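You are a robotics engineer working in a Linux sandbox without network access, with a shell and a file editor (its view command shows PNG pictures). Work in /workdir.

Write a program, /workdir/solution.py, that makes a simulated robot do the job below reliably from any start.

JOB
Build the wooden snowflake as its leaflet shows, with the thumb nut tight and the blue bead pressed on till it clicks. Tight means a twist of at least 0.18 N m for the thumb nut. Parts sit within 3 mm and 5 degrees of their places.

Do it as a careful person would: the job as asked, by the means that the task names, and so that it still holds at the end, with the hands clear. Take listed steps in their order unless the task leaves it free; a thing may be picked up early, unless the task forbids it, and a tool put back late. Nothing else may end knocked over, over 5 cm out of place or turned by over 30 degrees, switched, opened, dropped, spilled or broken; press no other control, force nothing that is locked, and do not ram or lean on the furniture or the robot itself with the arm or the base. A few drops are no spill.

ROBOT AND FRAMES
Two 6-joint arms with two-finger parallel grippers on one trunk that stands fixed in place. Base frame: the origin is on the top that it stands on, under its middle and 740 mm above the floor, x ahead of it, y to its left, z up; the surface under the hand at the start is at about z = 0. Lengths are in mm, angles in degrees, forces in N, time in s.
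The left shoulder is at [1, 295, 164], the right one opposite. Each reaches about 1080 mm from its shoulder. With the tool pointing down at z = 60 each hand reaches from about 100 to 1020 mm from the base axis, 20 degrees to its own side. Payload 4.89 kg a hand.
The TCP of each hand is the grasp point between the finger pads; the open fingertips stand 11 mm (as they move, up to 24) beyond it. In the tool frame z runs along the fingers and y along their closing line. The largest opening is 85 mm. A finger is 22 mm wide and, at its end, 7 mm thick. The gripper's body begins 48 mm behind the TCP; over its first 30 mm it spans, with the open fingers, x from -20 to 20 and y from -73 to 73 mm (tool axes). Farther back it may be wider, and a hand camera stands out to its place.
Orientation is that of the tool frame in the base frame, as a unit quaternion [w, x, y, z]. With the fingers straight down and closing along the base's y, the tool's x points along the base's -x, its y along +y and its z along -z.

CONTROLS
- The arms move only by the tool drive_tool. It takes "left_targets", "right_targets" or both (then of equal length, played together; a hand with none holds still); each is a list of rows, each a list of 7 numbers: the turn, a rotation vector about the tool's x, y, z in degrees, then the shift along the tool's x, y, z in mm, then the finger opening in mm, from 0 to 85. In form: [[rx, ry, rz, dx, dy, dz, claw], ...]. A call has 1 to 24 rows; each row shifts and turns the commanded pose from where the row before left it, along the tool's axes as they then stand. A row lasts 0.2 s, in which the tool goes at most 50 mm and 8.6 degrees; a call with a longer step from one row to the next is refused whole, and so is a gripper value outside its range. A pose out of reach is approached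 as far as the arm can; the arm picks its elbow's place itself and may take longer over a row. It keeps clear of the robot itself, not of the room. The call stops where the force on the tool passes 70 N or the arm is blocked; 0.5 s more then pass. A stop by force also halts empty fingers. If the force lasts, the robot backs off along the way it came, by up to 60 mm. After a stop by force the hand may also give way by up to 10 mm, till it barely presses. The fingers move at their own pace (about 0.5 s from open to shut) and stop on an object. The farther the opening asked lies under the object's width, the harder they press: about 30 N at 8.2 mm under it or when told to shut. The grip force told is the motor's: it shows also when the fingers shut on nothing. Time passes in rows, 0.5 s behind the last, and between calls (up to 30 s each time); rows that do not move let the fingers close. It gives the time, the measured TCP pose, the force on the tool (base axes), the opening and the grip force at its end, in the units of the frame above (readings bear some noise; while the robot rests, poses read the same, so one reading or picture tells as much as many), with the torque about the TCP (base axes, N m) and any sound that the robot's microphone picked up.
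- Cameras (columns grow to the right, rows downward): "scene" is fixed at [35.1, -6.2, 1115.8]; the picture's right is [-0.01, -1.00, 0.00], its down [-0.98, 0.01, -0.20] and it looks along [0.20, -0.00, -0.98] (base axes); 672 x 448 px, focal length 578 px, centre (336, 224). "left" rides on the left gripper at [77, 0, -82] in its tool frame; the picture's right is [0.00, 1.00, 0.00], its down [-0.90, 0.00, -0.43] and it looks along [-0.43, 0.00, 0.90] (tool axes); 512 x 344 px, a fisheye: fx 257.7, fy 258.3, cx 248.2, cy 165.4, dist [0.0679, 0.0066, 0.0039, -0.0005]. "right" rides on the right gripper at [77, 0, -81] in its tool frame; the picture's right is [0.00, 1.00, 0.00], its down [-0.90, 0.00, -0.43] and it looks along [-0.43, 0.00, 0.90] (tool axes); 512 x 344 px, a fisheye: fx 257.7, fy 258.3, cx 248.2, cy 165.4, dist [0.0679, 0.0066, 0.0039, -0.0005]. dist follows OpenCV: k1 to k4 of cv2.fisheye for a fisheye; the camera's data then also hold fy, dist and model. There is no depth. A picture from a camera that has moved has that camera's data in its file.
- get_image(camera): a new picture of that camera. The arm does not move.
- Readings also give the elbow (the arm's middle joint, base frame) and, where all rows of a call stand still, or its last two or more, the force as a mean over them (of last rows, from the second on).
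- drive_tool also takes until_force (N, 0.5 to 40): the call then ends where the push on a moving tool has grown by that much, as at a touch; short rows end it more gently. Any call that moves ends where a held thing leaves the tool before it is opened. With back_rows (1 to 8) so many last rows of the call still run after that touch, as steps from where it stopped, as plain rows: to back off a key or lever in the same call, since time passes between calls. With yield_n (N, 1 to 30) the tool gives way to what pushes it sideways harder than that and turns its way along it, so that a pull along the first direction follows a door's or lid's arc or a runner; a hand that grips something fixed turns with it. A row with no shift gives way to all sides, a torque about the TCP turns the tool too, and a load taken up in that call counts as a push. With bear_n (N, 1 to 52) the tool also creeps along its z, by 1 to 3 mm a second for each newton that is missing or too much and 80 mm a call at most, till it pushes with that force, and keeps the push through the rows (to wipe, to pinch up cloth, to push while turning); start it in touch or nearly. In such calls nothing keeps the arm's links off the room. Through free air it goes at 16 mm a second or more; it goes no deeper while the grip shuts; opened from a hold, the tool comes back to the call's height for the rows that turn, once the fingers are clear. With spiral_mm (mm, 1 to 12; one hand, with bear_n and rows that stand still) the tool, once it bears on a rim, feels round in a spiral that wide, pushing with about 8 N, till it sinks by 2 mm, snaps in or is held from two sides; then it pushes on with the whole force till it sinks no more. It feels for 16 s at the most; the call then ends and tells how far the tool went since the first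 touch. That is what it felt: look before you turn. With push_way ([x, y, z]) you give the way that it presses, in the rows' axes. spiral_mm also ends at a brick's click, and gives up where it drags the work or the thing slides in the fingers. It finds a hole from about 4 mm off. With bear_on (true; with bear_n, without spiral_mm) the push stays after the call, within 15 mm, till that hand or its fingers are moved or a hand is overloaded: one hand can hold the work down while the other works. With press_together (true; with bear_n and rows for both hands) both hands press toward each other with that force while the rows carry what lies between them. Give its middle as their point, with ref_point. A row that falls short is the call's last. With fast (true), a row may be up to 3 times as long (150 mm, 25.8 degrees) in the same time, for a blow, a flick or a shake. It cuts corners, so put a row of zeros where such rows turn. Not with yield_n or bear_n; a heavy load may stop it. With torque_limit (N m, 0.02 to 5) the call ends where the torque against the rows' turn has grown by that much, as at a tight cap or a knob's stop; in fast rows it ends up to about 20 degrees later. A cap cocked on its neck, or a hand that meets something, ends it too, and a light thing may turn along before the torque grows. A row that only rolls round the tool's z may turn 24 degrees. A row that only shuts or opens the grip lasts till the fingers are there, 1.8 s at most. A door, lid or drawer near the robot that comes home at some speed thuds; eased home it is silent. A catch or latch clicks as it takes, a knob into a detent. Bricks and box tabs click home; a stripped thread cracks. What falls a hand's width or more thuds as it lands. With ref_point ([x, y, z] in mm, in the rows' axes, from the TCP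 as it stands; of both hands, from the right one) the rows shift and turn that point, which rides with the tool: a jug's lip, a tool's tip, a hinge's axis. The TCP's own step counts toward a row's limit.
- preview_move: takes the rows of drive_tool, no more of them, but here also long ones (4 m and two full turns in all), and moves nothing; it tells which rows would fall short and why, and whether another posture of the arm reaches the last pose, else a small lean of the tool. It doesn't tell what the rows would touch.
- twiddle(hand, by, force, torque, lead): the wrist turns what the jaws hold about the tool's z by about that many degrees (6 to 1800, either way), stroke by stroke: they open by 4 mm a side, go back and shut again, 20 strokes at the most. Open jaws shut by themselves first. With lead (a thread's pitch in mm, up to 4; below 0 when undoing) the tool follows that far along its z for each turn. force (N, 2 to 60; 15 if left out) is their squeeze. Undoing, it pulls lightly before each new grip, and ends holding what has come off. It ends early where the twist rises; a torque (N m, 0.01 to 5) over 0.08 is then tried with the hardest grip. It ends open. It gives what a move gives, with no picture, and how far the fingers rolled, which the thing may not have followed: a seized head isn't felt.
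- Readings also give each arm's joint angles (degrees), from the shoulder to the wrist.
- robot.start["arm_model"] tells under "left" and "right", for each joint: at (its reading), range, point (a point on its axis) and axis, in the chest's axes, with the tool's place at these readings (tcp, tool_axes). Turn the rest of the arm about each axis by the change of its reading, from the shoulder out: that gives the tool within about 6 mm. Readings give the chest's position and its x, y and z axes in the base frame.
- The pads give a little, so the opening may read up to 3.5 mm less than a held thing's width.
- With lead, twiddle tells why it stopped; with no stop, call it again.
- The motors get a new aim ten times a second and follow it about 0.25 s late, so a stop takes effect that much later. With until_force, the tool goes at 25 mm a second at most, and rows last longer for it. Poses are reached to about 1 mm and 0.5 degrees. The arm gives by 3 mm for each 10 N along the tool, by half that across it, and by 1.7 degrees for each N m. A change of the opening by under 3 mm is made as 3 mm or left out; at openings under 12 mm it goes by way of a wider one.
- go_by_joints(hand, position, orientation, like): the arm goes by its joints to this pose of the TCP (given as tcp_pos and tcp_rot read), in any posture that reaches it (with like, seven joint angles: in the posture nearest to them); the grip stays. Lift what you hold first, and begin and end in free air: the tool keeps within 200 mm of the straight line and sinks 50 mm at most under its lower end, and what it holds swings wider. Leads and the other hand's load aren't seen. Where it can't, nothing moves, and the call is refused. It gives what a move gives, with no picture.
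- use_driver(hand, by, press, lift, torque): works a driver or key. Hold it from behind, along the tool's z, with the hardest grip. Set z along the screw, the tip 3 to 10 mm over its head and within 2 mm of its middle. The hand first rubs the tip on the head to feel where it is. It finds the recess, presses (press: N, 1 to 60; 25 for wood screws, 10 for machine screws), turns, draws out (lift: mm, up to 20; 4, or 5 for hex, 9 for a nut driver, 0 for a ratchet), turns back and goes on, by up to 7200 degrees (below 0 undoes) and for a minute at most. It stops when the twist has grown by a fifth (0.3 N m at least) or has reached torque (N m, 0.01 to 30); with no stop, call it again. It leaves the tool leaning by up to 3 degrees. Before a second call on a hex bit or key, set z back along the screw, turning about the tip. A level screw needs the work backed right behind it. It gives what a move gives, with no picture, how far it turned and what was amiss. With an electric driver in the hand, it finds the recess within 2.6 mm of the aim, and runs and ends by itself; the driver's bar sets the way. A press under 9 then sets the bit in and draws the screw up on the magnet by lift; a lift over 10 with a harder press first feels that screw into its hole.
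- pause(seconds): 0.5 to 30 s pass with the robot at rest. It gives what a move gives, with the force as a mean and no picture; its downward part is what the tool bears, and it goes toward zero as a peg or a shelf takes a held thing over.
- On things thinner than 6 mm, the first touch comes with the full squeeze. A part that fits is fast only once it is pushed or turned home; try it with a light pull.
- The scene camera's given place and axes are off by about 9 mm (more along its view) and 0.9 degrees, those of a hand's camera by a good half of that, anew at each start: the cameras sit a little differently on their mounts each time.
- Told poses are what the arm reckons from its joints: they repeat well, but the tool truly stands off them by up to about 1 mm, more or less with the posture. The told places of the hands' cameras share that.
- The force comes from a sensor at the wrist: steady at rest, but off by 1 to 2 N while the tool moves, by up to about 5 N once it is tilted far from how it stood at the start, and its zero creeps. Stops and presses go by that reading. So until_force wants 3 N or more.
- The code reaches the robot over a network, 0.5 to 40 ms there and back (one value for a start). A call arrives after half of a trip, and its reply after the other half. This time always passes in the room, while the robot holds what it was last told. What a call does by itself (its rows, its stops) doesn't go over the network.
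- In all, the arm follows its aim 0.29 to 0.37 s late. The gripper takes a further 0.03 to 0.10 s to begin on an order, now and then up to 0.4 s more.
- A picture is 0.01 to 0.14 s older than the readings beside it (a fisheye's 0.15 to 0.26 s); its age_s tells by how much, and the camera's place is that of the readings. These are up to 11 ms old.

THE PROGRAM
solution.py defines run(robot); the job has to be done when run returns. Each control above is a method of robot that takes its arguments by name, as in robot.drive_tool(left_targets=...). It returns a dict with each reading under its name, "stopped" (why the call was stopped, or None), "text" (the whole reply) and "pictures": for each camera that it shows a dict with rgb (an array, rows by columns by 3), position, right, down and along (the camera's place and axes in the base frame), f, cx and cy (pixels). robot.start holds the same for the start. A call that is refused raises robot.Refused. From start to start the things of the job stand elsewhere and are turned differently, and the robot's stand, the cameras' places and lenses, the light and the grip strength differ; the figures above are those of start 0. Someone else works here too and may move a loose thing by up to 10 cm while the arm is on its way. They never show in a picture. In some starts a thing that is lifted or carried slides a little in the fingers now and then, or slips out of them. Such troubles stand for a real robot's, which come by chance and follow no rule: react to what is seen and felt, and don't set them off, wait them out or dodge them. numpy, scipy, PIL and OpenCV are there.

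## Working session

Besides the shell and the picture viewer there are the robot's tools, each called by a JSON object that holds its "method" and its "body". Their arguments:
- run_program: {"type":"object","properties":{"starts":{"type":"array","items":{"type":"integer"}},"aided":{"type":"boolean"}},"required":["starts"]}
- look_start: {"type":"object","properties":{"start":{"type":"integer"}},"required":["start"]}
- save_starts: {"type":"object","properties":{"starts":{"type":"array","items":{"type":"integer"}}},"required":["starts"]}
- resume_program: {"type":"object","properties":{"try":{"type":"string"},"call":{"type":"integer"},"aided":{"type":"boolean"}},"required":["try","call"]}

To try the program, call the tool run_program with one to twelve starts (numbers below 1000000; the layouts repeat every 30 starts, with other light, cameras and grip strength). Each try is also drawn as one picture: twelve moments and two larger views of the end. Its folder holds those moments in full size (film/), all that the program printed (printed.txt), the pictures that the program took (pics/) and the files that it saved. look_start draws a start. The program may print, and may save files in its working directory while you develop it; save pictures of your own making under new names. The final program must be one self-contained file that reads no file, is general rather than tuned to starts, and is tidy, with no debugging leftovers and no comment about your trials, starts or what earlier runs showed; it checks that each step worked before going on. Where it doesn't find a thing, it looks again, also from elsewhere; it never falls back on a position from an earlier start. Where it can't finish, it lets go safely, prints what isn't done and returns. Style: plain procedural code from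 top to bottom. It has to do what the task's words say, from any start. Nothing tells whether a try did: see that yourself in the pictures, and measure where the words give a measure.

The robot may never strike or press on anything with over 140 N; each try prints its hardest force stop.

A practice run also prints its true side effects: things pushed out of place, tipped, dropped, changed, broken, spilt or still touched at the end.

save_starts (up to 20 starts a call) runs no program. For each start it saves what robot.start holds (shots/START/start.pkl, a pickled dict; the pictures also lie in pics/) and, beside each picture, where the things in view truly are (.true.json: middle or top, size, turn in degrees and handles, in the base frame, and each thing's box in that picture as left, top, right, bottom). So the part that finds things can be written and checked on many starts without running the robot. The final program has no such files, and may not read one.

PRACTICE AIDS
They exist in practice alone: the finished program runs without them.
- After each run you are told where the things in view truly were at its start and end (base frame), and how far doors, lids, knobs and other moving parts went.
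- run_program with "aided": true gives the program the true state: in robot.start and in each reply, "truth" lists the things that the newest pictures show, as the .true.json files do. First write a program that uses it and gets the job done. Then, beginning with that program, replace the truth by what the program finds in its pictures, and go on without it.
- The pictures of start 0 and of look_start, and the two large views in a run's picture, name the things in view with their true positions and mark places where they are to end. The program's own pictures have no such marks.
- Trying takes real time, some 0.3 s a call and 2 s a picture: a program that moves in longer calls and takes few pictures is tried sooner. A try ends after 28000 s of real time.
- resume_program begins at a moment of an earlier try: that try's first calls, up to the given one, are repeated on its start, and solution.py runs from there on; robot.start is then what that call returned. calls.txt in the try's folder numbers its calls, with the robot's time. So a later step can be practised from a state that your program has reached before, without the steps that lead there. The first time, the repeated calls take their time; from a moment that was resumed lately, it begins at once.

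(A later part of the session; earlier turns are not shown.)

```bash
cd /workdir && cat src/p4.py
```

```text
# ---------------------------------------------------------------- moving

CARRY = 30.0    # how far above the table a part is carried


def reading(hand, name):
    return np.array(state["reply"][f"{hand}_{name}"], float)


def measured(hand):
    return reading(hand, "tcp_pos"), Rotation.from_quat(np.roll(reading(hand, "tcp_rot"), -1)).as_matrix()


def opening(hand):
    return min(float(reading(hand, "gripper_width")), 85.0)


def pause(seconds=0.5):
    state["reply"] = state["robot"].pause(seconds=seconds)


def between(start, end, step, degrees):
    """Poses on the straight way from start to end, no more than this step and this turn apart."""
    offset, rotation = end[0] - start[0], turn_between(start[1], end[1])
    count = int(max(np.linalg.norm(offset) / step, np.linalg.norm(rotation) / degrees)) + 1
    return [(start[0] + s * offset, start[1] @ turn(s * rotation)) for s in np.arange(1, count + 1) / count]


def row(start, end, width):
    return np.r_[turn_between(start[1], end[1]), (end[0] - start[0]) @ start[1], width].tolist()


def drive(hand, poses, width=None, **options):
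    """Takes the hand through these poses, a row for each, and tells whether it got to the last."""
    if width is not None:
        state["width"][hand] = float(np.clip(width, 0, 85))
    rows, last = [], state["aim"][hand]
    for goal in poses:
        rotation = turn_between(last[1], goal[1])
        most = 8.5 if np.abs(rotation[:2]).max() > 1e-3 else 23
        for pose in between(last, goal, 49, most):
            rows.append(row(last, pose, state["width"][hand]))
            last = pose
    for first in range(0, len(rows), 24):
        reply = state["reply"] = state["robot"].drive_tool(**{f"{hand}_targets": rows[first:first + 24]}, **options)
        state["clicked"] |= bool(re.search("heard:.*(click|snap)", reply["text"]))
        state["caution"] += 7 * ("would meet" in reply["text"])
        state["knocks"] += bool(re.search("passed its limit|was blocked", reply["stopped"] or ""))
        if reply["stopped"] or "out of reach" in reply["text"]:
            state["aim"][hand] = measured(hand)
            return False
    state["aim"][hand] = last
    return True


def glide(hand, pose, width=None, step=40.0, **options):
    """A straight move."""
    return drive(hand, between(state["aim"][hand], pose, step, 8), width, **options)


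def shift(hand, offset, width=None, **options):
    position, axes = state["aim"][hand]
    return glide(hand, (position + offset, axes), width, **options)


def set_fingers(hand, width):
    return shift(hand, 0 * UP, width)


def lower_to(hand, height, force):
    """Goes straight down to this height; tells whether it got there without being resisted."""
    return shift(hand, (height - measured(hand)[0][2]) * UP, step=3.0, until_force=force)


def settle(hand, pose, width=None, tolerance=0.8):
    """A straight move, trimmed by the hand's readings."""
    arrived = glide(hand, pose, width)
    for _ in range(3):
        if not arrived:
            raise Setback("the hand was stopped short")
        position, axes = measured(hand)
        offset, rotation = pose[0] - position, turn_between(axes, pose[1])
        if np.abs(offset).max() < tolerance and np.abs(rotation).max() < 0.6:
            return
        arrived = glide(hand, (state["aim"][hand][0] + offset, state["aim"][hand][1] @ turn(rotation)))


def as_config(hand, pose):
    """A pose as position, lean and wrist roll, scaled alike; straight lines in these never wind the wrist up."""
    position, axes = pose
    swing = np.cross(axes[:, 2], UP)
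    swing *= np.degrees(np.arccos(np.clip(-axes[2, 2], -1, 1))) / (np.linalg.norm(swing) + 1e-12)
    yaw = bearing(-turn(-swing) @ axes[:, 0])
    roll = wrist_roll(hand, position, axes)
    roll += wrap(SIDE[hand] * (bearing(wrist_frame(hand, position, -UP)[1]) - yaw) - roll)
    return np.array([*position, *(4 * turn(-yaw * UP) @ swing)[:2], 2 * roll])


def as_poses(hand, configs):
    positions = configs[..., :3]
    yaw = bearing(wrist_frame(hand, positions, -UP)[1]) - SIDE[hand] * configs[..., 5] / 2
    return positions, turn(yaw[..., None] * UP) @ turn(point(configs[..., 3:5]) / 4) * [-1, 1, -1]


def allowed(hand, position, axes, width):
    """Asks the robot whether it would bring the hand down to this pose; it judges by the fingers as they stand."""
    if abs(opening(hand) - width) > 3:
        set_fingers(hand, width)
    ends = [as_config(hand, pose) for pose in (state["aim"][hand], (position + 40 * UP, axes))]
    poses = [state["aim"][hand], *zip(*as_poses(hand, np.linspace(*ends, 8)[1:])), (position, axes)]
    rows = [row(a, b, width) for a, b in zip(poses, poses[1:])]
    return not re.search(r"short: row [\d, ]*[78]", state["robot"].preview_move(**{f"{hand}_targets": rows})["text"])


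def load_balls(hand):
    """What the hand holds, as balls in the tool's frame."""
    held = state["held"]
    if not held or held["hand"] != hand:
        return NOTHING
    flat = discs(held["kind"], (0, 0, 0))
    if len(flat) == 1 and flat[0, 2] > 20:
        flat = np.c_[circle(flat[0, 2] - 12, 10), np.full(10, 14)]
    return np.c_[(point(flat, 6) - held["position"]) @ held["axes"], flat[:, 2]]


def travel_room(hand, configs, width):
    """The margins on a way through the air: wider to the room's things, and also above the parts and the stud."""
    positions, axes = as_poses(hand, configs)
    load = load_balls(hand)
    fingers = arm_shape(hand, positions, axes, width)[3]
    low = np.concatenate([fingers, on_tool(positions, axes, load)], -2)
    studs = np.array([[*hub["pose"][:2], 42, 16] for hub in things("hub")]).reshape(-1, 4)
    return np.c_[margins(hand, positions, axes, width, state["aim"][other(hand)], load) - [12, 0, 0, 0, 0],
                 low[..., 2].min(-1) - CARRY - 1, gap(low, studs)]


def way_costs(nodes):
    """The cost of each straight way between these configs. A load is best kept low, and over bare mat."""
    lengths = np.linalg.norm(nodes[:, None] - nodes, axis=-1)
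    if not state["held"]:
        return lengths + 20
    over = on_map(painted(footprints(), 25), np.linspace(nodes[:, None, :2], nodes[None, :, :2], 24)).mean(0)
    return lengths + 20 + 4 * np.abs(nodes[:, None, 2] - nodes[:, 2]) + 3 * over * apart(nodes[:, None], nodes)


def plan(hand, goal, width):
    """The corners of a free way to the goal. It may begin and end in a tight spot, but not linger there."""
    ends = np.array([as_config(hand, state["aim"][hand]), as_config(hand, goal)])
    tight = np.minimum(travel_room(hand, ends, width), 0) - 1.5

    def free(a, b):
        line = np.linspace(a, b, int(np.linalg.norm(b - a) / 10) + 2)
        least = tight + 0.12 * np.linalg.norm(line[:, None] - ends, axis=-1)[..., None]
        return np.all(travel_room(hand, line, width) >= np.minimum(least.min(1), -1.5))

    if free(*ends) and way_costs(ends)[0, 1] < np.linalg.norm(ends[1] - ends[0]) + 150:
        return ends
    rng = state["random"]
    for spread in (90, 220, 50):
        vias = ends[0] + np.clip(rng.uniform(-0.2, 1.2, (300, 1)), 0, 1) * (ends[1] - ends[0])
        scale = spread * rng.uniform(0.2, 1.5, (300, 1))
        vias += scale * rng.normal(size=vias.shape) * [1, 1, 0, 0.2, 0.2, 0.4]
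        vias[:, 2] += rng.exponential(scale[:, 0]) * (rng.random(300) < 0.6)
        nodes = np.vstack([ends, vias[travel_room(hand, vias, width).min(1) > 2][:130]])
        cost, checked = way_costs(nodes), set()
        while len(checked) < 900:
            before = dijkstra(cost, indices=1, return_predecessors=True)[1]
            way = [0]
            while way[-1] > 1 or len(way) == 1:
                way.append(before[way[-1]])
            if way[-1] < 0:
                break
            for a, b in zip(way, way[1:]):
                if (a, b) not in checked:
                    checked |= {(a, b), (b, a)}
                    if not free(nodes[a], nodes[b]):
                        cost[a, b] = cost[b, a] = 0
                        break
            else:
                return nodes[way]
    raise Setback(f"no free way for the {hand} hand")


def follow(hand, goal, width):
    """Drives a planned way, slower with a load or where it is narrow, halting at each corner so as not to cut it."""
    widest = opening(hand) if width is None else max(opening(hand), width)
    corners, poses = plan(hand, goal, widest), []
    for a, b in zip(corners, corners[1:]):
        line = np.linspace(a, b, 61)
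        positions, axes = as_poses(hand, line)
        rows = np.maximum(np.linalg.norm(np.diff(positions, axis=0), axis=1) / (24 if state["held"] else 45),
                          np.linalg.norm(turn_between(axes[:-1], axes[1:]), axis=1) / 8)
        rows = np.r_[0, np.cumsum(rows * np.where(travel_room(hand, line[1:], widest)[:, 0] < 12, 2, 1) + 1e-6)]
        shares = np.interp(np.linspace(0, rows[-1], int(rows[-1]) + 2)[1:], rows, np.linspace(0, 1, 61))
        poses += poses[-1:] + list(zip(*as_poses(hand, a + shares[:, None] * (b - a))))
    if not drive(hand, poses, width):
        reason = state["reply"]["stopped"] or "out of reach"
        raise Setback("the part slipped out" if "left the tool" in reason else f"the {hand} hand was stopped: {reason}")
    position, axes = measured(hand)
    if np.abs(position - goal[0]).max() > 1.2 or np.abs(turn_between(axes, goal[1])).max() > 0.7:
        state["aim"][hand] = position, axes


def park(hand):
    if np.linalg.norm(state["aim"][hand][0] - state["parking"][hand][0]) > 15:
        follow(hand, state["parking"][hand], None)


def back_off(hand):
    """Draws a hand that is close to a shoulder or the mast a little way out."""
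    position, axes = state["aim"][hand]
    post = min((shoulder("left"), shoulder("right"), MAST[0]), key=lambda post: apart(post, position))
    offset = 35 * unit(point(position) - point(post))
    if apart(post, position) < 300 and margins(hand, position + offset, axes, opening(hand))[0] > -5:
        shift(hand, offset)


def travel(hand, goal, width=None):
    """Takes the hand through the air to the goal, with the other hand parked."""
    park(other(hand))
    follow(hand, goal, width)


def effort(hand, positions, axes):
    """A rough cost of getting the hand to these poses."""
    position, now = state["aim"][hand]
    rolling = np.abs(wrist_roll(hand, positions, axes) - wrist_roll(hand, position, now))
    swapping = np.linalg.norm(state["aim"][other(hand)][0] - state["parking"][other(hand)][0]) > 15
    return np.maximum(np.linalg.norm(positions - position, axis=-1) / 4, 1.2 * rolling) + 200 * swapping


def nearest_hand(place):
    """The hand to look at this place with: the nearer one, and now and then the other if there are setbacks."""
    hand = min(HANDS, key=lambda hand: apart(state["aim"][hand][0], place))
    return other(hand) if state["tries"] % 3 == 2 else hand


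# ---------------------------------------------------------------- keeping track of the parts

def things(*kinds):
    return [thing for thing in state["things"] if thing["kind"] in kinds]


def hub_pose():
    return things("hub")[0]["pose"]


def footprint(thing):
    arms = state["filled"] if thing["kind"] == "hub" else ()
    return np.vstack([discs(thing["kind"], thing["pose"])]
                     + [discs(pocket_kind(k), pocket_pose(thing["pose"], k)) for k in arms])


def footprints(but=None):
    return np.vstack([NOWHERE] + [footprint(thing) for thing in state["things"] if thing is not but])


def forget(thing, reach=150):
    """Strikes a part from the list; its surroundings are then worth a look. What is built is only marked."""
    if thing["kind"] == "hub" and state["filled"]:
        state["astray"] = True
        return
    state["things"] = [t for t in state["things"] if t is not thing]
    state["wanted"][apart(MAP, thing["pose"]) < reach] = 6.0
    earlier = [t for t in state["lost"] if t["kind"] != thing["kind"] or apart(t["pose"], thing["pose"]) > 100]
    state["lost"], state["looks"] = [thing] + earlier, 0


def look(hand):
    pause()
    picture = state["robot"].get_image(camera=hand)["pictures"][hand]
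    view = make_view(picture, measured(hand), opening(hand), state["mount"][hand], state["colour"][hand])
    return {**view, "hand": hand}


def observe(view):
    """Brings the map and the list of loose parts up to date; returns the parts seen."""
    pixels, distance = project(view, MAP), np.linalg.norm(MAP - view["position"], axis=-1)
    clear = sample(view, "clear", pixels) > 0.99
    mat = clear & (sample(view, "sure mat", pixels) > 0.9)
    close = clear & (distance < min(2 * view["position"][2], 520))
    close[close] = in_sight(view["position"], MAP[close], view["hand"], view["pose"])
    state["mat"] |= mat & (distance < 800)
    state["seen"] |= close

    for thing in state["things"]:
        along = point(discs(thing["kind"], thing["pose"]), FACE[thing["kind"]])
        spots = project(view, along[:, None] + point(circle(4, 4)))
        bare = sample(view, "mat", spots) * sample(view, "clear", spots)
        if bare.mean() > 0.7 and np.linalg.norm(along[0] - view["position"]) < 1.3 * thing["distance"] + 150:
            forget(thing)

    built = things("hub") if state["filled"] else []
    kinds = [kind for kind in COUNT if state["loose"][kind]]
    kinds += ["lying bead"] * any(lost["kind"] in SKIN for lost in state["lost"])
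    seen = detect(view, kinds, np.vstack([NOWHERE] + [footprint(hub) for hub in built]))
    for new in seen:
        state["remote"] = np.minimum(state["remote"], apart(MAP, new["pose"]))
        state["explained"] |= painted(footprint(new), 20)
        rivals = [t for t in state["things"] if gap(footprint(t), footprint(new)) < -3
                  or (t["kind"] == new["kind"] and apart(t["pose"], new["pose"]) < 25)]
        if not any(t["kind"] == new["kind"] and t["distance"] < 0.7 * new["distance"]
                   and apart(t["pose"], new["pose"]) < 5 for t in rivals):
            state["things"] = [t for t in state["things"] if not any(t is r for r in rivals)] + [new]

    state["wanted"][close & ndimage.binary_erosion(clear, iterations=14)] *= 0.2
    state["wanted"][close & ndimage.binary_erosion(mat, iterations=2)] = 0
    update_room()
    return seen


def viewing_pose(hand, target, axes, distance, aside=0.0):
    """The pose with these axes from which the camera has the target well in view."""
    sight = unit(np.array([-0.32, aside, 1.0]))
    return target - axes @ state["camera"][hand][0] - np.asarray(distance)[..., None] * (axes @ sight), axes


def next_viewpoint():
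    """The hand and pose that show the most of what is still worth a look."""
    cells, wanted = MAP[::3, ::3].reshape(-1, 3), state["wanted"][::3, ::3].ravel().copy()
    fixed = np.vstack([MAST[:1], pedestal("left")[:1], pedestal("right")[:1]])[:, [0, 1, 3]]
    wanted *= ~on_map(painted(np.vstack([footprints(), fixed]), 10), cells)
    wanted *= np.where(room_gap(np.c_[cells, np.zeros(len(cells))]) > 0, 1, 0.15)
    wanted *= (cells[:, 0] < state["room"]["back"] + 20) & (cells[:, 1] > state["room"]["right"] - 20)
    islands = ndimage.binary_closing(state["mat"], iterations=6) & ~state["mat"]
    wanted = (wanted + 1e-4) * (np.exp(-(state["remote"] / 230) ** 2) * (1 + 30 * islands))[::3, ::3].ravel()
    rng, options = state["random"], []
    cells = cells[rng.choice(len(cells), 400, p=wanted / wanted.sum())]
    for hand in HANDS:
        axes = tool_down(rng.uniform(0, 360, 400), rng.uniform(0, 30, 400), rng.uniform(0, 360, 400))
        positions, _ = viewing_pose(hand, cells, axes, rng.uniform(220, 400, 400))
        handy = (positions > [150, -np.inf, 120]).all(1) & (SIDE[hand] * positions[:, 1] < 120)
        good = np.flatnonzero(handy & (clearance(hand, positions, axes) > 20))[:120]
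        for i, cost in zip(good, effort(hand, positions[good], axes[good])):
            place = positions[i] + axes[i] @ state["camera"][hand][0]
            local = (cells - place) @ axes[i] @ state["camera"][hand][1]
            shown = (np.abs(local[:, 0]) < 1.05 * local[:, 2]) & (np.abs(local[:, 1] / local[:, 2] + 0.2) < 0.36)
            shown &= np.linalg.norm(local, axis=1) < min(1.8 * place[2], 480)
            shown &= in_sight(place, cells, hand, (positions[i], axes[i]))
            options.append((shown.sum() / (350 + cost), hand, (positions[i], axes[i])))
    if not options:
        raise Setback("no place to look from")
    return max(options, key=lambda option: option[0])[1:]


def missing(*kinds):
    return [kind for kind in kinds if len(things(kind)) < state["loose"][kind]]


def look_around():
    hand, pose = next_viewpoint()
    travel(hand, pose, 85)
    state["views"] = state["views"][-11:] + [look(hand)]
    observe(state["views"][-1])


def search(*kinds):
    """Looks around till every loose part of these kinds is on the list."""
    for _ in range(16):
        if not missing(*kinds):
            return
        look_around()
    state["wanted"] += 0.5
    raise Setback("not found: " + ", ".join(missing(*kinds)))


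def view_of(hand, target, distance, roll=None, aside=0.0):
    """A picture of the target from as upright a pose as can be had, near this roll of the wrist if given."""
    yaw, lean, way = (a.ravel() for a in np.meshgrid(np.arange(0, 360, 15.0), (0, 15, 30), np.arange(0, 360, 45.0)))
    positions, axes = viewing_pose(hand, target, tool_down(yaw, lean, way), distance, aside)
    cost = effort(hand, positions, axes) if roll is None else 3 * np.abs(wrist_roll(hand, positions, axes) - roll)
    cost = cost + 10 * lean + state["random"].uniform(0, 60 * state["tries"], len(cost))
    good = np.flatnonzero(clearance(hand, positions, axes) > 8)
    park(other(hand))
    for radius, i in itertools.product((50, 15), good[np.argsort(cost[good])]):
        place = positions[i] + axes[i] @ state["camera"][hand][0]
        if in_sight(place, target + point(circle(radius, 6)), hand, (positions[i], axes[i])).all():
            travel(hand, (positions[i], axes[i]), 85)
            return look(hand)
    raise OutOfReach(f"the {hand} hand cannot look there")


def any_view_of(hand, target, distance, roll=None):
    """The same, by the other hand if this one has no place to look from."""
    try:
        return view_of(hand, target, distance, roll)
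    except OutOfReach:
        return view_of(other(hand), target, distance, roll)


def calibrate(hand):
    """Finds how the hand's camera truly sits, from views of the hub from all sides."""
    search("hub")
    rolls = np.linspace(-140, 140, 5) * (-1 if wrist_roll(hand, *state["aim"][hand]) > 0 else 1)
    points, normals = CONTOUR["hub"]
    sightings = []
    for roll, distance, aside in zip(rolls, (240, 170, 240, 170, 190), (0.3, -0.3, -0.3, 0.3, 0)):
        view = view_of(hand, point(hub_pose(), 12), distance, roll, aside)
        hubs = detect(view, ["hub"], NOWHERE)
        if hubs:
            things("hub")[0]["pose"] = hubs[0]["pose"]
            state["views"].append(view)
            full = fit_outline(view, "hub", hubs[0]["pose"], slack=8, reaches=(6, 5, 3, 2, 1.5))[0]
            sightings.append((view, *find_edges(view, "light", points, normals, full, 1.5), full[2]))
    if len(sightings) < 4:
        forget(things("hub")[0])
        raise Setback("the hub was not where it had been")

    def misfit(q):
        errors = [q[:6] / [8, 8, 8, 1, 1, 1], q[10:] / 0.02]
        for (view, edges, across, _, usable, yaw), stray in zip(sightings, q[10:].reshape(-1, 3)):
            aim(view, q[:6])
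            hub = posed(points, [q[6], q[7], yaw + wrap(q[8] - yaw, 45), FACE["hub"], 0, 0]) + stray
            errors.append((((edges - project(view, hub)) * across).sum(1) - q[9])[usable])
        return np.concatenate(errors)

    first = np.r_[state["mount"][hand], hub_pose(), 0.25, np.zeros(3 * len(sightings))]
    result = least_squares(misfit, least_squares(misfit, first).x, loss="soft_l1", f_scale=0.3)
    if np.percentile(np.abs(result.fun), 85) > 0.6 or np.abs(result.x[10:]).max() > 1.2:
        raise Setback("the views of the hub do not agree")
    state["mount"][hand] = result.x[:6]
    things("hub")[0]["pose"] = result.x[6:9]


def survey():
    """Reads the pictures so far anew, with the cameras calibrated."""
    state.update({name: np.zeros(MAP.shape[:2], bool) for name in ("mat", "seen", "explained")})
    state["wanted"], state["things"] = np.ones(MAP.shape[:2]), []
    state["remote"] = apart(MAP, measured("left")[0] / 2 + measured("right")[0] / 2)
    for view in state["first views"] + state["views"]:
        aim(view, state["mount"][view["hand"]])
        observe(view)
    choose_parking()
```

```bash
cd /workdir && cat src/p6.py
```

```text
# ---------------------------------------------------------------- taking and putting down

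def holding(hand, width):
    return abs(opening(hand) - width + 0.8) < 3.2 and reading(hand, "gripper_force") > 6


def held_pose():
    """The held part's pose and its height above the table, from the hand's readings."""
    held = state["held"]
    position, axes = measured(held["hand"])
    yaw = bearing((axes @ held["axes"].T)[:, 0])
    origin = position - turn(yaw * UP) @ held["position"]
    return np.array([*origin[:2], yaw]), origin[2]


def note_grip(pose, height):
    """Records how the hand stands to the held part, which is at this pose and height."""
    held, back = state["held"], turn(-pose[2] * UP)
    position, axes = measured(held["hand"])
    held["position"], held["axes"] = back @ (position - point(pose, height)), back @ axes


def carrying_pose(pose, height):
    position, axes = grip_pose(state["held"], pose)
    return position + height * UP, axes


def pick(hand, thing, grip, height=0.0):
    """From straight above, grips a part whose lowest end is at this height, and lifts it."""
    kind = thing["kind"]
    position, axes = grip_pose(grip, thing["pose"])
    settle(hand, (position + CARRY * UP, axes), grip["open"])
    snags = np.vstack([state["snags"], finger_discs(position, axes, grip["open"])])
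    if not lower_to(hand, position[2], 9):
        state["snags"] = snags
        raise Setback(f"the fingers met something beside the {kind} part")
    if abs(measured(hand)[0][2] - position[2]) > 0.7:
        shift(hand, (position[2] - measured(hand)[0][2]) * UP)
    set_fingers(hand, grip["width"] - SQUEEZE)
    if not holding(hand, grip["width"]):
        set_fingers(hand, grip["open"])
        state["snags"] = snags
        raise Setback(f"the fingers missed the {kind} part")

    state["things"] = [t for t in state["things"] if t is not thing]
    state["held"] = {**grip, "hand": hand, "kind": kind}
    position, axes = measured(hand)
    closing = unit(point(axes[:, 1]))
    tips = position + fingertip(grip["width"]) * axes[:, 2]
    gripped = point(thing["pose"]) + grip["along"] * heading(thing["pose"][2])
    note_grip(thing["pose"] + closing * (closing @ (tips - gripped)), height)
    if not shift(hand, CARRY * UP, step=15) or not holding(hand, grip["width"]):
        raise Setback(f"the {kind} part slipped out")


def seen_again(thing, view):
    """The part's pose in this picture, if it lies much as listed."""
    period = SYMMETRY[thing["kind"]]
    for new in observe(view):
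        turned = wrap(new["pose"][2] - thing["pose"][2], period) if period else 0
        if new["kind"] == thing["kind"] and apart(new["pose"], thing["pose"]) < 12 and abs(turned) < 30:
            return point(new["pose"], thing["pose"][2] + turned)
    return None


def take(hand, thing, grip):
    """Has a close look at a part on the list, then picks it up."""
    kind, target = thing["kind"], point(thing["pose"], FACE[thing["kind"]])
    position, axes = grip_pose(grip, thing["pose"])
    width = max(grip["open"], 65)
    stances = [viewing_pose(hand, target, axes, 180)[0], position + 60 * UP, position + 110 * UP]
    stances = [p for p in stances if p[2] > position[2] + 35 and clearance(hand, p, axes, width) > 0]
    if stances:
        travel(hand, (stances[0], axes), width)
    pose = seen_again(thing, look(hand)) if stances else None
    direct = pose is not None
    pose = pose if direct else seen_again(thing, any_view_of(hand, target, 220))
    if pose is None:
        forget(thing)
        raise Setback(f"the {kind} part is not where it was")
    thing = min(things(kind), key=lambda t: apart(t["pose"], pose))
    thing["pose"] = pose
    position, axes = grip_pose(grip, pose)
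    if approach_room(hand, position, axes, grip["open"], footprints(thing)) < -1:
        raise Setback(f"no room for this grip on the {kind} part")
    if not direct:
        travel(hand, (position + CARRY * UP, axes), grip["open"])
    pick(hand, thing, grip)


def let_go(width=None):
    """Opens the fingers and draws the hand up."""
    held, state["held"] = state["held"], None
    set_fingers(held["hand"], width or held["open"])
    shift(held["hand"], 42 * UP)


def put_down(pose):
    held = state["held"]
    travel(held["hand"], carrying_pose(pose, CARRY))
    if not holding(held["hand"], held["width"]):
        raise Setback(f"the {held['kind']} part slipped out")
    lower_to(held["hand"], carrying_pose(pose, 0.3)[0][2], 8)
    state["things"].append({"kind": held["kind"], "pose": held_pose()[0], "distance": 400})
    let_go()


def first_fit(hand, grip, poses):
    """The first of these poses at which the hand can put a part down with this grip."""
    room = approach_room(hand, *grip_pose(grip, poses), grip["open"], footprints())
    return poses[np.argmax(room > 5)] if np.any(room > 5) else None


def move_aside(parts, hands):
    """Moves one of these parts, or else a neighbour that hems it in, to where one of these hands can take it well."""
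    near = [t for t in state["things"] if t["kind"] != "hub" and not any(t is part for part in parts)
            and any(gap(footprint(t), footprint(part)) < 25 for part in parts)]
    for thing in parts + near if hands else ():
        places = spare_places(thing, hands)
        for _, hand, grip in best_grips(thing, HANDS, grip_choices(thing["kind"], False)):
            if first_fit(hand, grip, places) is not None:
                take(hand, thing, grip)
                return put_aside(hands)
    raise OutOfReach(f"no {parts[0]['kind']} part can be reached")


def put_aside(hands=HANDS, grips=None):
    held = state["held"]
    place = first_fit(held["hand"], held, spare_places({**held, "pose": held_pose()[0]}, hands, grips))
    if place is None:
        raise Setback(f"no free place for the {held['kind']} part")
    put_down(place)


def recover():
    """After a setback: sets down what is still held, notes what was lost, and gets the hands into free air."""
    held = state["held"]
    for hand in HANDS:
        if not held and reading(hand, "gripper_force") > 6:
            set_fingers(hand, opening(hand) + 8)
        rise = 25 + CARRY - measured(hand)[0][2] + (0 if held and held["hand"] == hand else 15)
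        if things("hub") and apart(measured(hand)[0], hub_pose()) < 25:
            rise = 32 + STUD_TOP + 10 - measured(hand)[0][2]
        if rise > 3:
            shift(hand, rise * UP, step=15)
        if state["caution"]:
            back_off(hand)
    if held and holding(held["hand"], held["width"]):
        put_aside()
    elif held:
        forget({**held, "pose": held_pose()[0]})
        let_go()
    for hand in HANDS if state["leeway"] else ():
        park(hand)


def attempt(step, *arguments):
    """Repeats a step till it reports that it is done, recovering from setbacks."""
    state.update({"tries": 0, "caution": 0, "leeway": 0, "snags": NOWHERE})
    troubled = False
    for _ in range(120):
        try:
            if troubled:
                recover()
            troubled = False
            if step(*arguments) is not False:
                return
        except Setback as setback:
            state["tries"], troubled = state["tries"] + 1, True
            if isinstance(setback, OutOfReach):
                state.update({"leeway": min(state["leeway"] + 8, 32), "caution": 0, "snags": NOWHERE})
            print(f"{step.__name__}: {setback}")
            if state["tries"] >= 12 or state["knocks"] >= 3:
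                break
    raise Setback(f"{step.__name__} does not succeed")


# ---------------------------------------------------------------- parts that have fallen badly

def lift_off(arm):
    """Takes an arm that lies face up on or among other parts to the open mat."""
    posts = [[*t["pose"][:2], 22] for t in things("hub", "cover")]
    options = best_grips(arm, HANDS, raised_grips(arm), np.reshape(posts, (-1, 3)))
    if not options:
        raise OutOfReach(f"the fallen {arm['kind']} arm cannot be gripped")
    _, hand, grip = options[0]
    position, axes = grip_pose(grip, arm["pose"])
    travel(hand, (position + CARRY * UP, axes), grip["open"])
    pick(hand, arm, grip, max(arm["tops"].min() - 12, 0))
    put_aside()


def roll_over(thing, way):
    """Rolls a fallen part onto its next side, not against this way, or else takes it to where it can be rolled."""
    kind, spin = thing["kind"], turn(thing["pose"][2] * UP)
    rolling = [grip for grip in rolling_grips(kind) if spin @ grip["spin"] @ way >= 0]
    plain = [grip for grip in grip_choices(kind, False) if abs(grip["along"]) < 5 and not grip["tilt"]]
    options = best_grips(thing, HANDS, rolling) or best_grips(thing, HANDS, plain)
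    if not options:
        raise OutOfReach(f"the fallen {kind} part cannot be gripped")
    _, hand, grip = options[0]
    if kind in ARMS:
        position, axes = grip_pose(grip, thing["pose"])
        travel(hand, (position + CARRY * UP, axes), grip["open"])
        pick(hand, thing, grip)
    else:
        take(hand, thing, grip)
    state["held"].update(grip.get("release", {}))
    put_aside(HANDS, rolling)
    state["rolled"] = turn(state["things"][-1]["pose"][2] * UP) @ grip.get("spin", way @ spin)
    forget(state["things"][-1])


def rescue(lost):
    """Looks from two sides at where an arm was lost, and puts it right if it is there but lies badly."""
    kind, place = lost["kind"], point(lost["pose"]) + point(state["random"].normal(0, min(8 * state["looks"], 35), 2))
    hand = nearest_hand(place)
    rolls = np.array([1, -1]) * np.copysign(90, wrist_roll(hand, *state["aim"][hand]))
    views = []
    for roll in rolls:
        views.append(any_view_of(hand, place, 230, roll))
        observe(views[-1])
        if not missing(kind):
            return
    known = [t["pose"] for t in things(kind)]
    known += [pocket_pose(hub_pose(), k) for k in state["filled"]]
    if np.linalg.norm(views[0]["position"] - views[1]["position"]) > 60:
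        for arm in detect_faces(views, kind, place):
            if arm["tops"].mean() > 17 or all(apart(arm["pose"], pose) > 8 for pose in known):
                return lift_off(arm)
    for pose in detect_bars(views, place, footprints()) if kind == "short" else ():
        return roll_over({"kind": kind, "pose": pose}, state["rolled"])


def gather():
    """Does one thing towards having all loose parts on the list and face up; tells whether that is so now."""
    wanting = missing(*COUNT)
    if not wanting:
        state.update({"lost": state["lost"][:1], "looks": 0, "rolled": 0 * UP})
        return True
    state["looks"] += 1
    if state["looks"] % 16 == 0:
        state["wanted"] += 0.5
        raise Setback("not found: " + ", ".join(wanting))
    fallen = [lost for lost in state["lost"] if lost["kind"] in wanting and lost["kind"] in ARMS]
    if "bead" in wanting and things("lying bead"):
        bead = things("lying bead")[-1]
        roll_over(bead, heading(bead["pose"][2] - 90))
    elif fallen and state["looks"] % 2:
        rescue(fallen[state["looks"] // 2 % len(fallen)])
    else:
        look_around()
    return False


# ---------------------------------------------------------------- the building site

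def clear_site():
    """Does one thing towards having the hub on the site with nothing else around; tells whether that is so now."""
    if state["astray"]:
        find_flake(nearest_hand(hub_pose()))
    if not gather():
        return False
    hub = things("hub")[0]
    if state["filled"] or apart(hub["pose"], state["site"]) < 12:
        state["site"] = hub["pose"]
    site = state["site"]
    ground = np.array([[*site[:2], FLAKE_RADIUS + 8]])
    if len(state["filled"]) == 16:
        return True
    crowd = [t for t in state["things"] if t is not hub and gap(footprint(t), ground) < 0]
    if crowd:
        move_aside(crowd, HANDS)
        return False
    if site is hub["pose"]:
        return True
    for _, hand, grip in best_grips(hub, HANDS, grip_choices("hub", True)):
        if clearance(hand, *grip_pose(grip, site), grip["open"]) > 5:
            take(hand, hub, grip)
            put_down(site)
            return False
    raise OutOfReach("the hub cannot be moved")


def uncovered(view, kind, pose, cover):
    """Which contour points of a part lie clear of an outline in the picture."""
    pixels = project(view, posed(CONTOUR[kind][0], [*pose, FACE[kind], 0, 0]))
    return np.array([cover is None or cv2.pointPolygonTest(cover, tuple(p), True) < -6 for p in pixels])


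def track_hub(view, cover=None):
    """Measures the hub anew, roughly by its arms, then by its rim and its empty pockets.

    cover is the outline, in the picture, of something that hides a part of it.
    """
    hub = things("hub")[0]
    pose, reaches = hub["pose"], (7, 5, 3, 2, 1.5)
    if len(state["filled"]) > 8:
        keep = np.isin(POCKET_OF, list(state["filled"])) & uncovered(view, "flake", pose, cover)
        pose, reaches = fit_outline(view, "flake", pose, keep=keep, reaches=(8, 7, 5, 4))[0][:3], (3, 2, 1.5)
    keep = uncovered(view, "hub", pose, cover)
    for pocket in state["filled"]:
        local = CONTOUR["hub"][0] @ turn(22.5 * pocket * UP)
        keep &= (local[:, 0] < 0) | (np.abs(local[:, 1]) > (7.5 if pocket % 2 else 9.5))
    full, visible, fitting = fit_outline(view, "hub", pose, keep=keep, reaches=reaches)
    state["astray"] = visible * keep.sum() < 20 or fitting < 0.7
    if state["astray"]:
        raise Setback("the hub is not where it was")
    hub["pose"] = full[:3] if len(state["filled"]) < 14 else np.r_[full[:2], pose[2]]


def find_flake(hand, roll=None):
    """Looks from above for the hub with what is fitted to it, wherever it may have been pushed."""
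    hub = things("hub")[0]
    view = view_of(hand, point(hub["pose"], 12), 270 + 15 * state["tries"], roll)
    outlines = [OUTLINE["hub"]] + [laid(OUTLINE[pocket_kind(k)], pocket_pose(0 * UP, k, PLAY)) for k in state["filled"]]
    found = match(view, "hub", hub["pose"] - 300, hub["pose"] + 300, 2.0, outlines)
    if not len(found):
        raise Setback("the snowflake is not in view")
    pose = found[0]
    alike = [k for k in range(0, 16, 2) if {(pocket + k) % 16 for pocket in state["filled"]} == state["filled"]]
    pose[2] = hub["pose"][2] + wrap(pose[2] - hub["pose"][2], 360 / len(alike))
    hub["pose"] = pose
    track_hub(view)
    observe(view)
    return view


# ---------------------------------------------------------------- the arms of the snowflake

TENON = {"long": -45.0, "short": -28.0}    # the tenon's middle along the arm
TOUCH = 10.0    # an arm held this high has its tenon on the hub's face


def measure_held(view):
    """Fits the held arm in the picture; returns its full pose, or None if it has shifted badly."""
    held = state["held"]
    pose, height = held_pose()
    along = CONTOUR[held["kind"]][0][:, 0]
    keep = (along < held["position"][0] - 8) & (along > along.min() + 0.2)    # the tenon's end blurs into its side
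    fits = [fit_outline(view, held["kind"], pose, height + 12, 1.5, keep, (*wide, 4, 2.5, 1.5, 1.5))
            for wide in ((), (8, 6))]
    full, visible, fitting = max(fits, key=lambda fit: fit[2])
    good = visible > 0.5 and fitting > 0.7 and abs(full[3] - 12 - height) < 2.5 and np.abs(full[4:]).max() < 3
    return full if good else None


def line_up(hand, pose):
    """Trims the hand's pose till the held arm's tenon stands over its place in this pose."""
    along, across = heading(pose[2]), heading(pose[2] + 90)
    tenon = TENON[state["held"]["kind"]]
    lever = state["held"]["position"][0] - tenon
    for _ in range(6):
        now = held_pose()[0]
        error = point(pose) + tenon * along - point(now) - tenon * heading(now[2])
        twist = wrap(pose[2] - now[2])
        position, axes = state["aim"][hand]
        if abs(error @ along) > 0.9 or abs(error @ across) > 0.65 or abs(twist) > 0.9:
            glide(hand, (position + point(pose) - point(now), turn(twist * UP) @ axes))
        elif abs(error @ across) > 0.22:
            glide(hand, (position, turn(-np.degrees(error @ across / lever) * UP) @ axes))
        else:
            return


def seat_arm(hand, pocket):
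    """Lowers the held arm into the pocket and lets go once the picture shows it lying level."""
    kind = pocket_kind(pocket)
    travel(hand, carrying_pose(pocket_pose(hub_pose(), pocket, HOVER), CARRY))
    view = look(hand)
    full = measure_held(view)
    if full is None:
        raise Setback("the arm has shifted in the fingers")
    note_grip(full[:3], held_pose()[1])
    shape = project(view, posed(point(OUTLINE[kind]), full))
    track_hub(view, shape.astype(np.float32))
    observe(view)
    place = pocket_pose(hub_pose(), pocket, PLAY)
    if gap(discs(kind, place), footprints(things("hub")[0])) < 3:
        raise Setback("something lies in the arm's place")

    glide(hand, carrying_pose(place, TOUCH + 3.5))
    line_up(hand, place)
    lower_to(hand, carrying_pose(place, 0.3)[0][2], 6)
    view = look(hand)
    pose, height = held_pose()
    keep = outside_hub(kind) & (CONTOUR[kind][0][:, 0] < state["held"]["position"][0] - 8)
    full, visible, fitting = fit_outline(view, kind, pose, height + 12, keep=keep, reaches=(4, 2.5, 1.5))
    strayed = (point(full) - point(pose)) @ turn(pose[2] * UP)
    if height > 2.5 or fitting < 0.7 or np.any(np.abs(strayed) > [2.2, 1.2, 1]):
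        raise Setback("the arm did not drop into its pocket")
    out = (point(pose) - point(place)) @ heading(place[2]) + strayed[0] / 2 + PLAY
    shift(hand, -max(out - 0.1, 0) * heading(place[2]))
    state["filled"].add(pocket)
    state["loose"][kind] -= 1
    state["loose"]["hub"] = 0
    let_go(state["held"]["width"] + (12 if kind == "long" else 5))


def fit_arm(kind):
    """Does one thing towards fitting one more arm of this kind; tells whether it is fitted now."""
    if not clear_site():
        return False
    hub = hub_pose()
    empty = [k for k in range(16) if pocket_kind(k) == kind and k not in state["filled"]]
    reach = {hand: served(hand, hub) for hand in HANDS}
    hands = [hand for hand in HANDS if reach[hand][empty].any()]
    options = []
    for thing in things(kind):
        for (cost, hand, grip), pocket in itertools.product(best_grips(thing, hands, grip_choices(kind, True)), empty):
            if reach[hand][pocket]:
                start, end = grip_pose(grip, thing["pose"]), grip_pose(grip, pocket_pose(hub, pocket))
                cost += max(apart(start[0], end[0]) / 4, 1.2 * abs(wrist_roll(hand, *start) - wrist_roll(hand, *end)))
                options.append((cost - 150 * (not reach[other(hand)][pocket]), hand, thing, grip, pocket))
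    if not options:
        move_aside(things(kind), hands)
        return False
    _, hand, thing, grip, pocket = min(options, key=lambda option: option[0])
    take(hand, thing, grip)
    seat_arm(hand, pocket)
    return True
```

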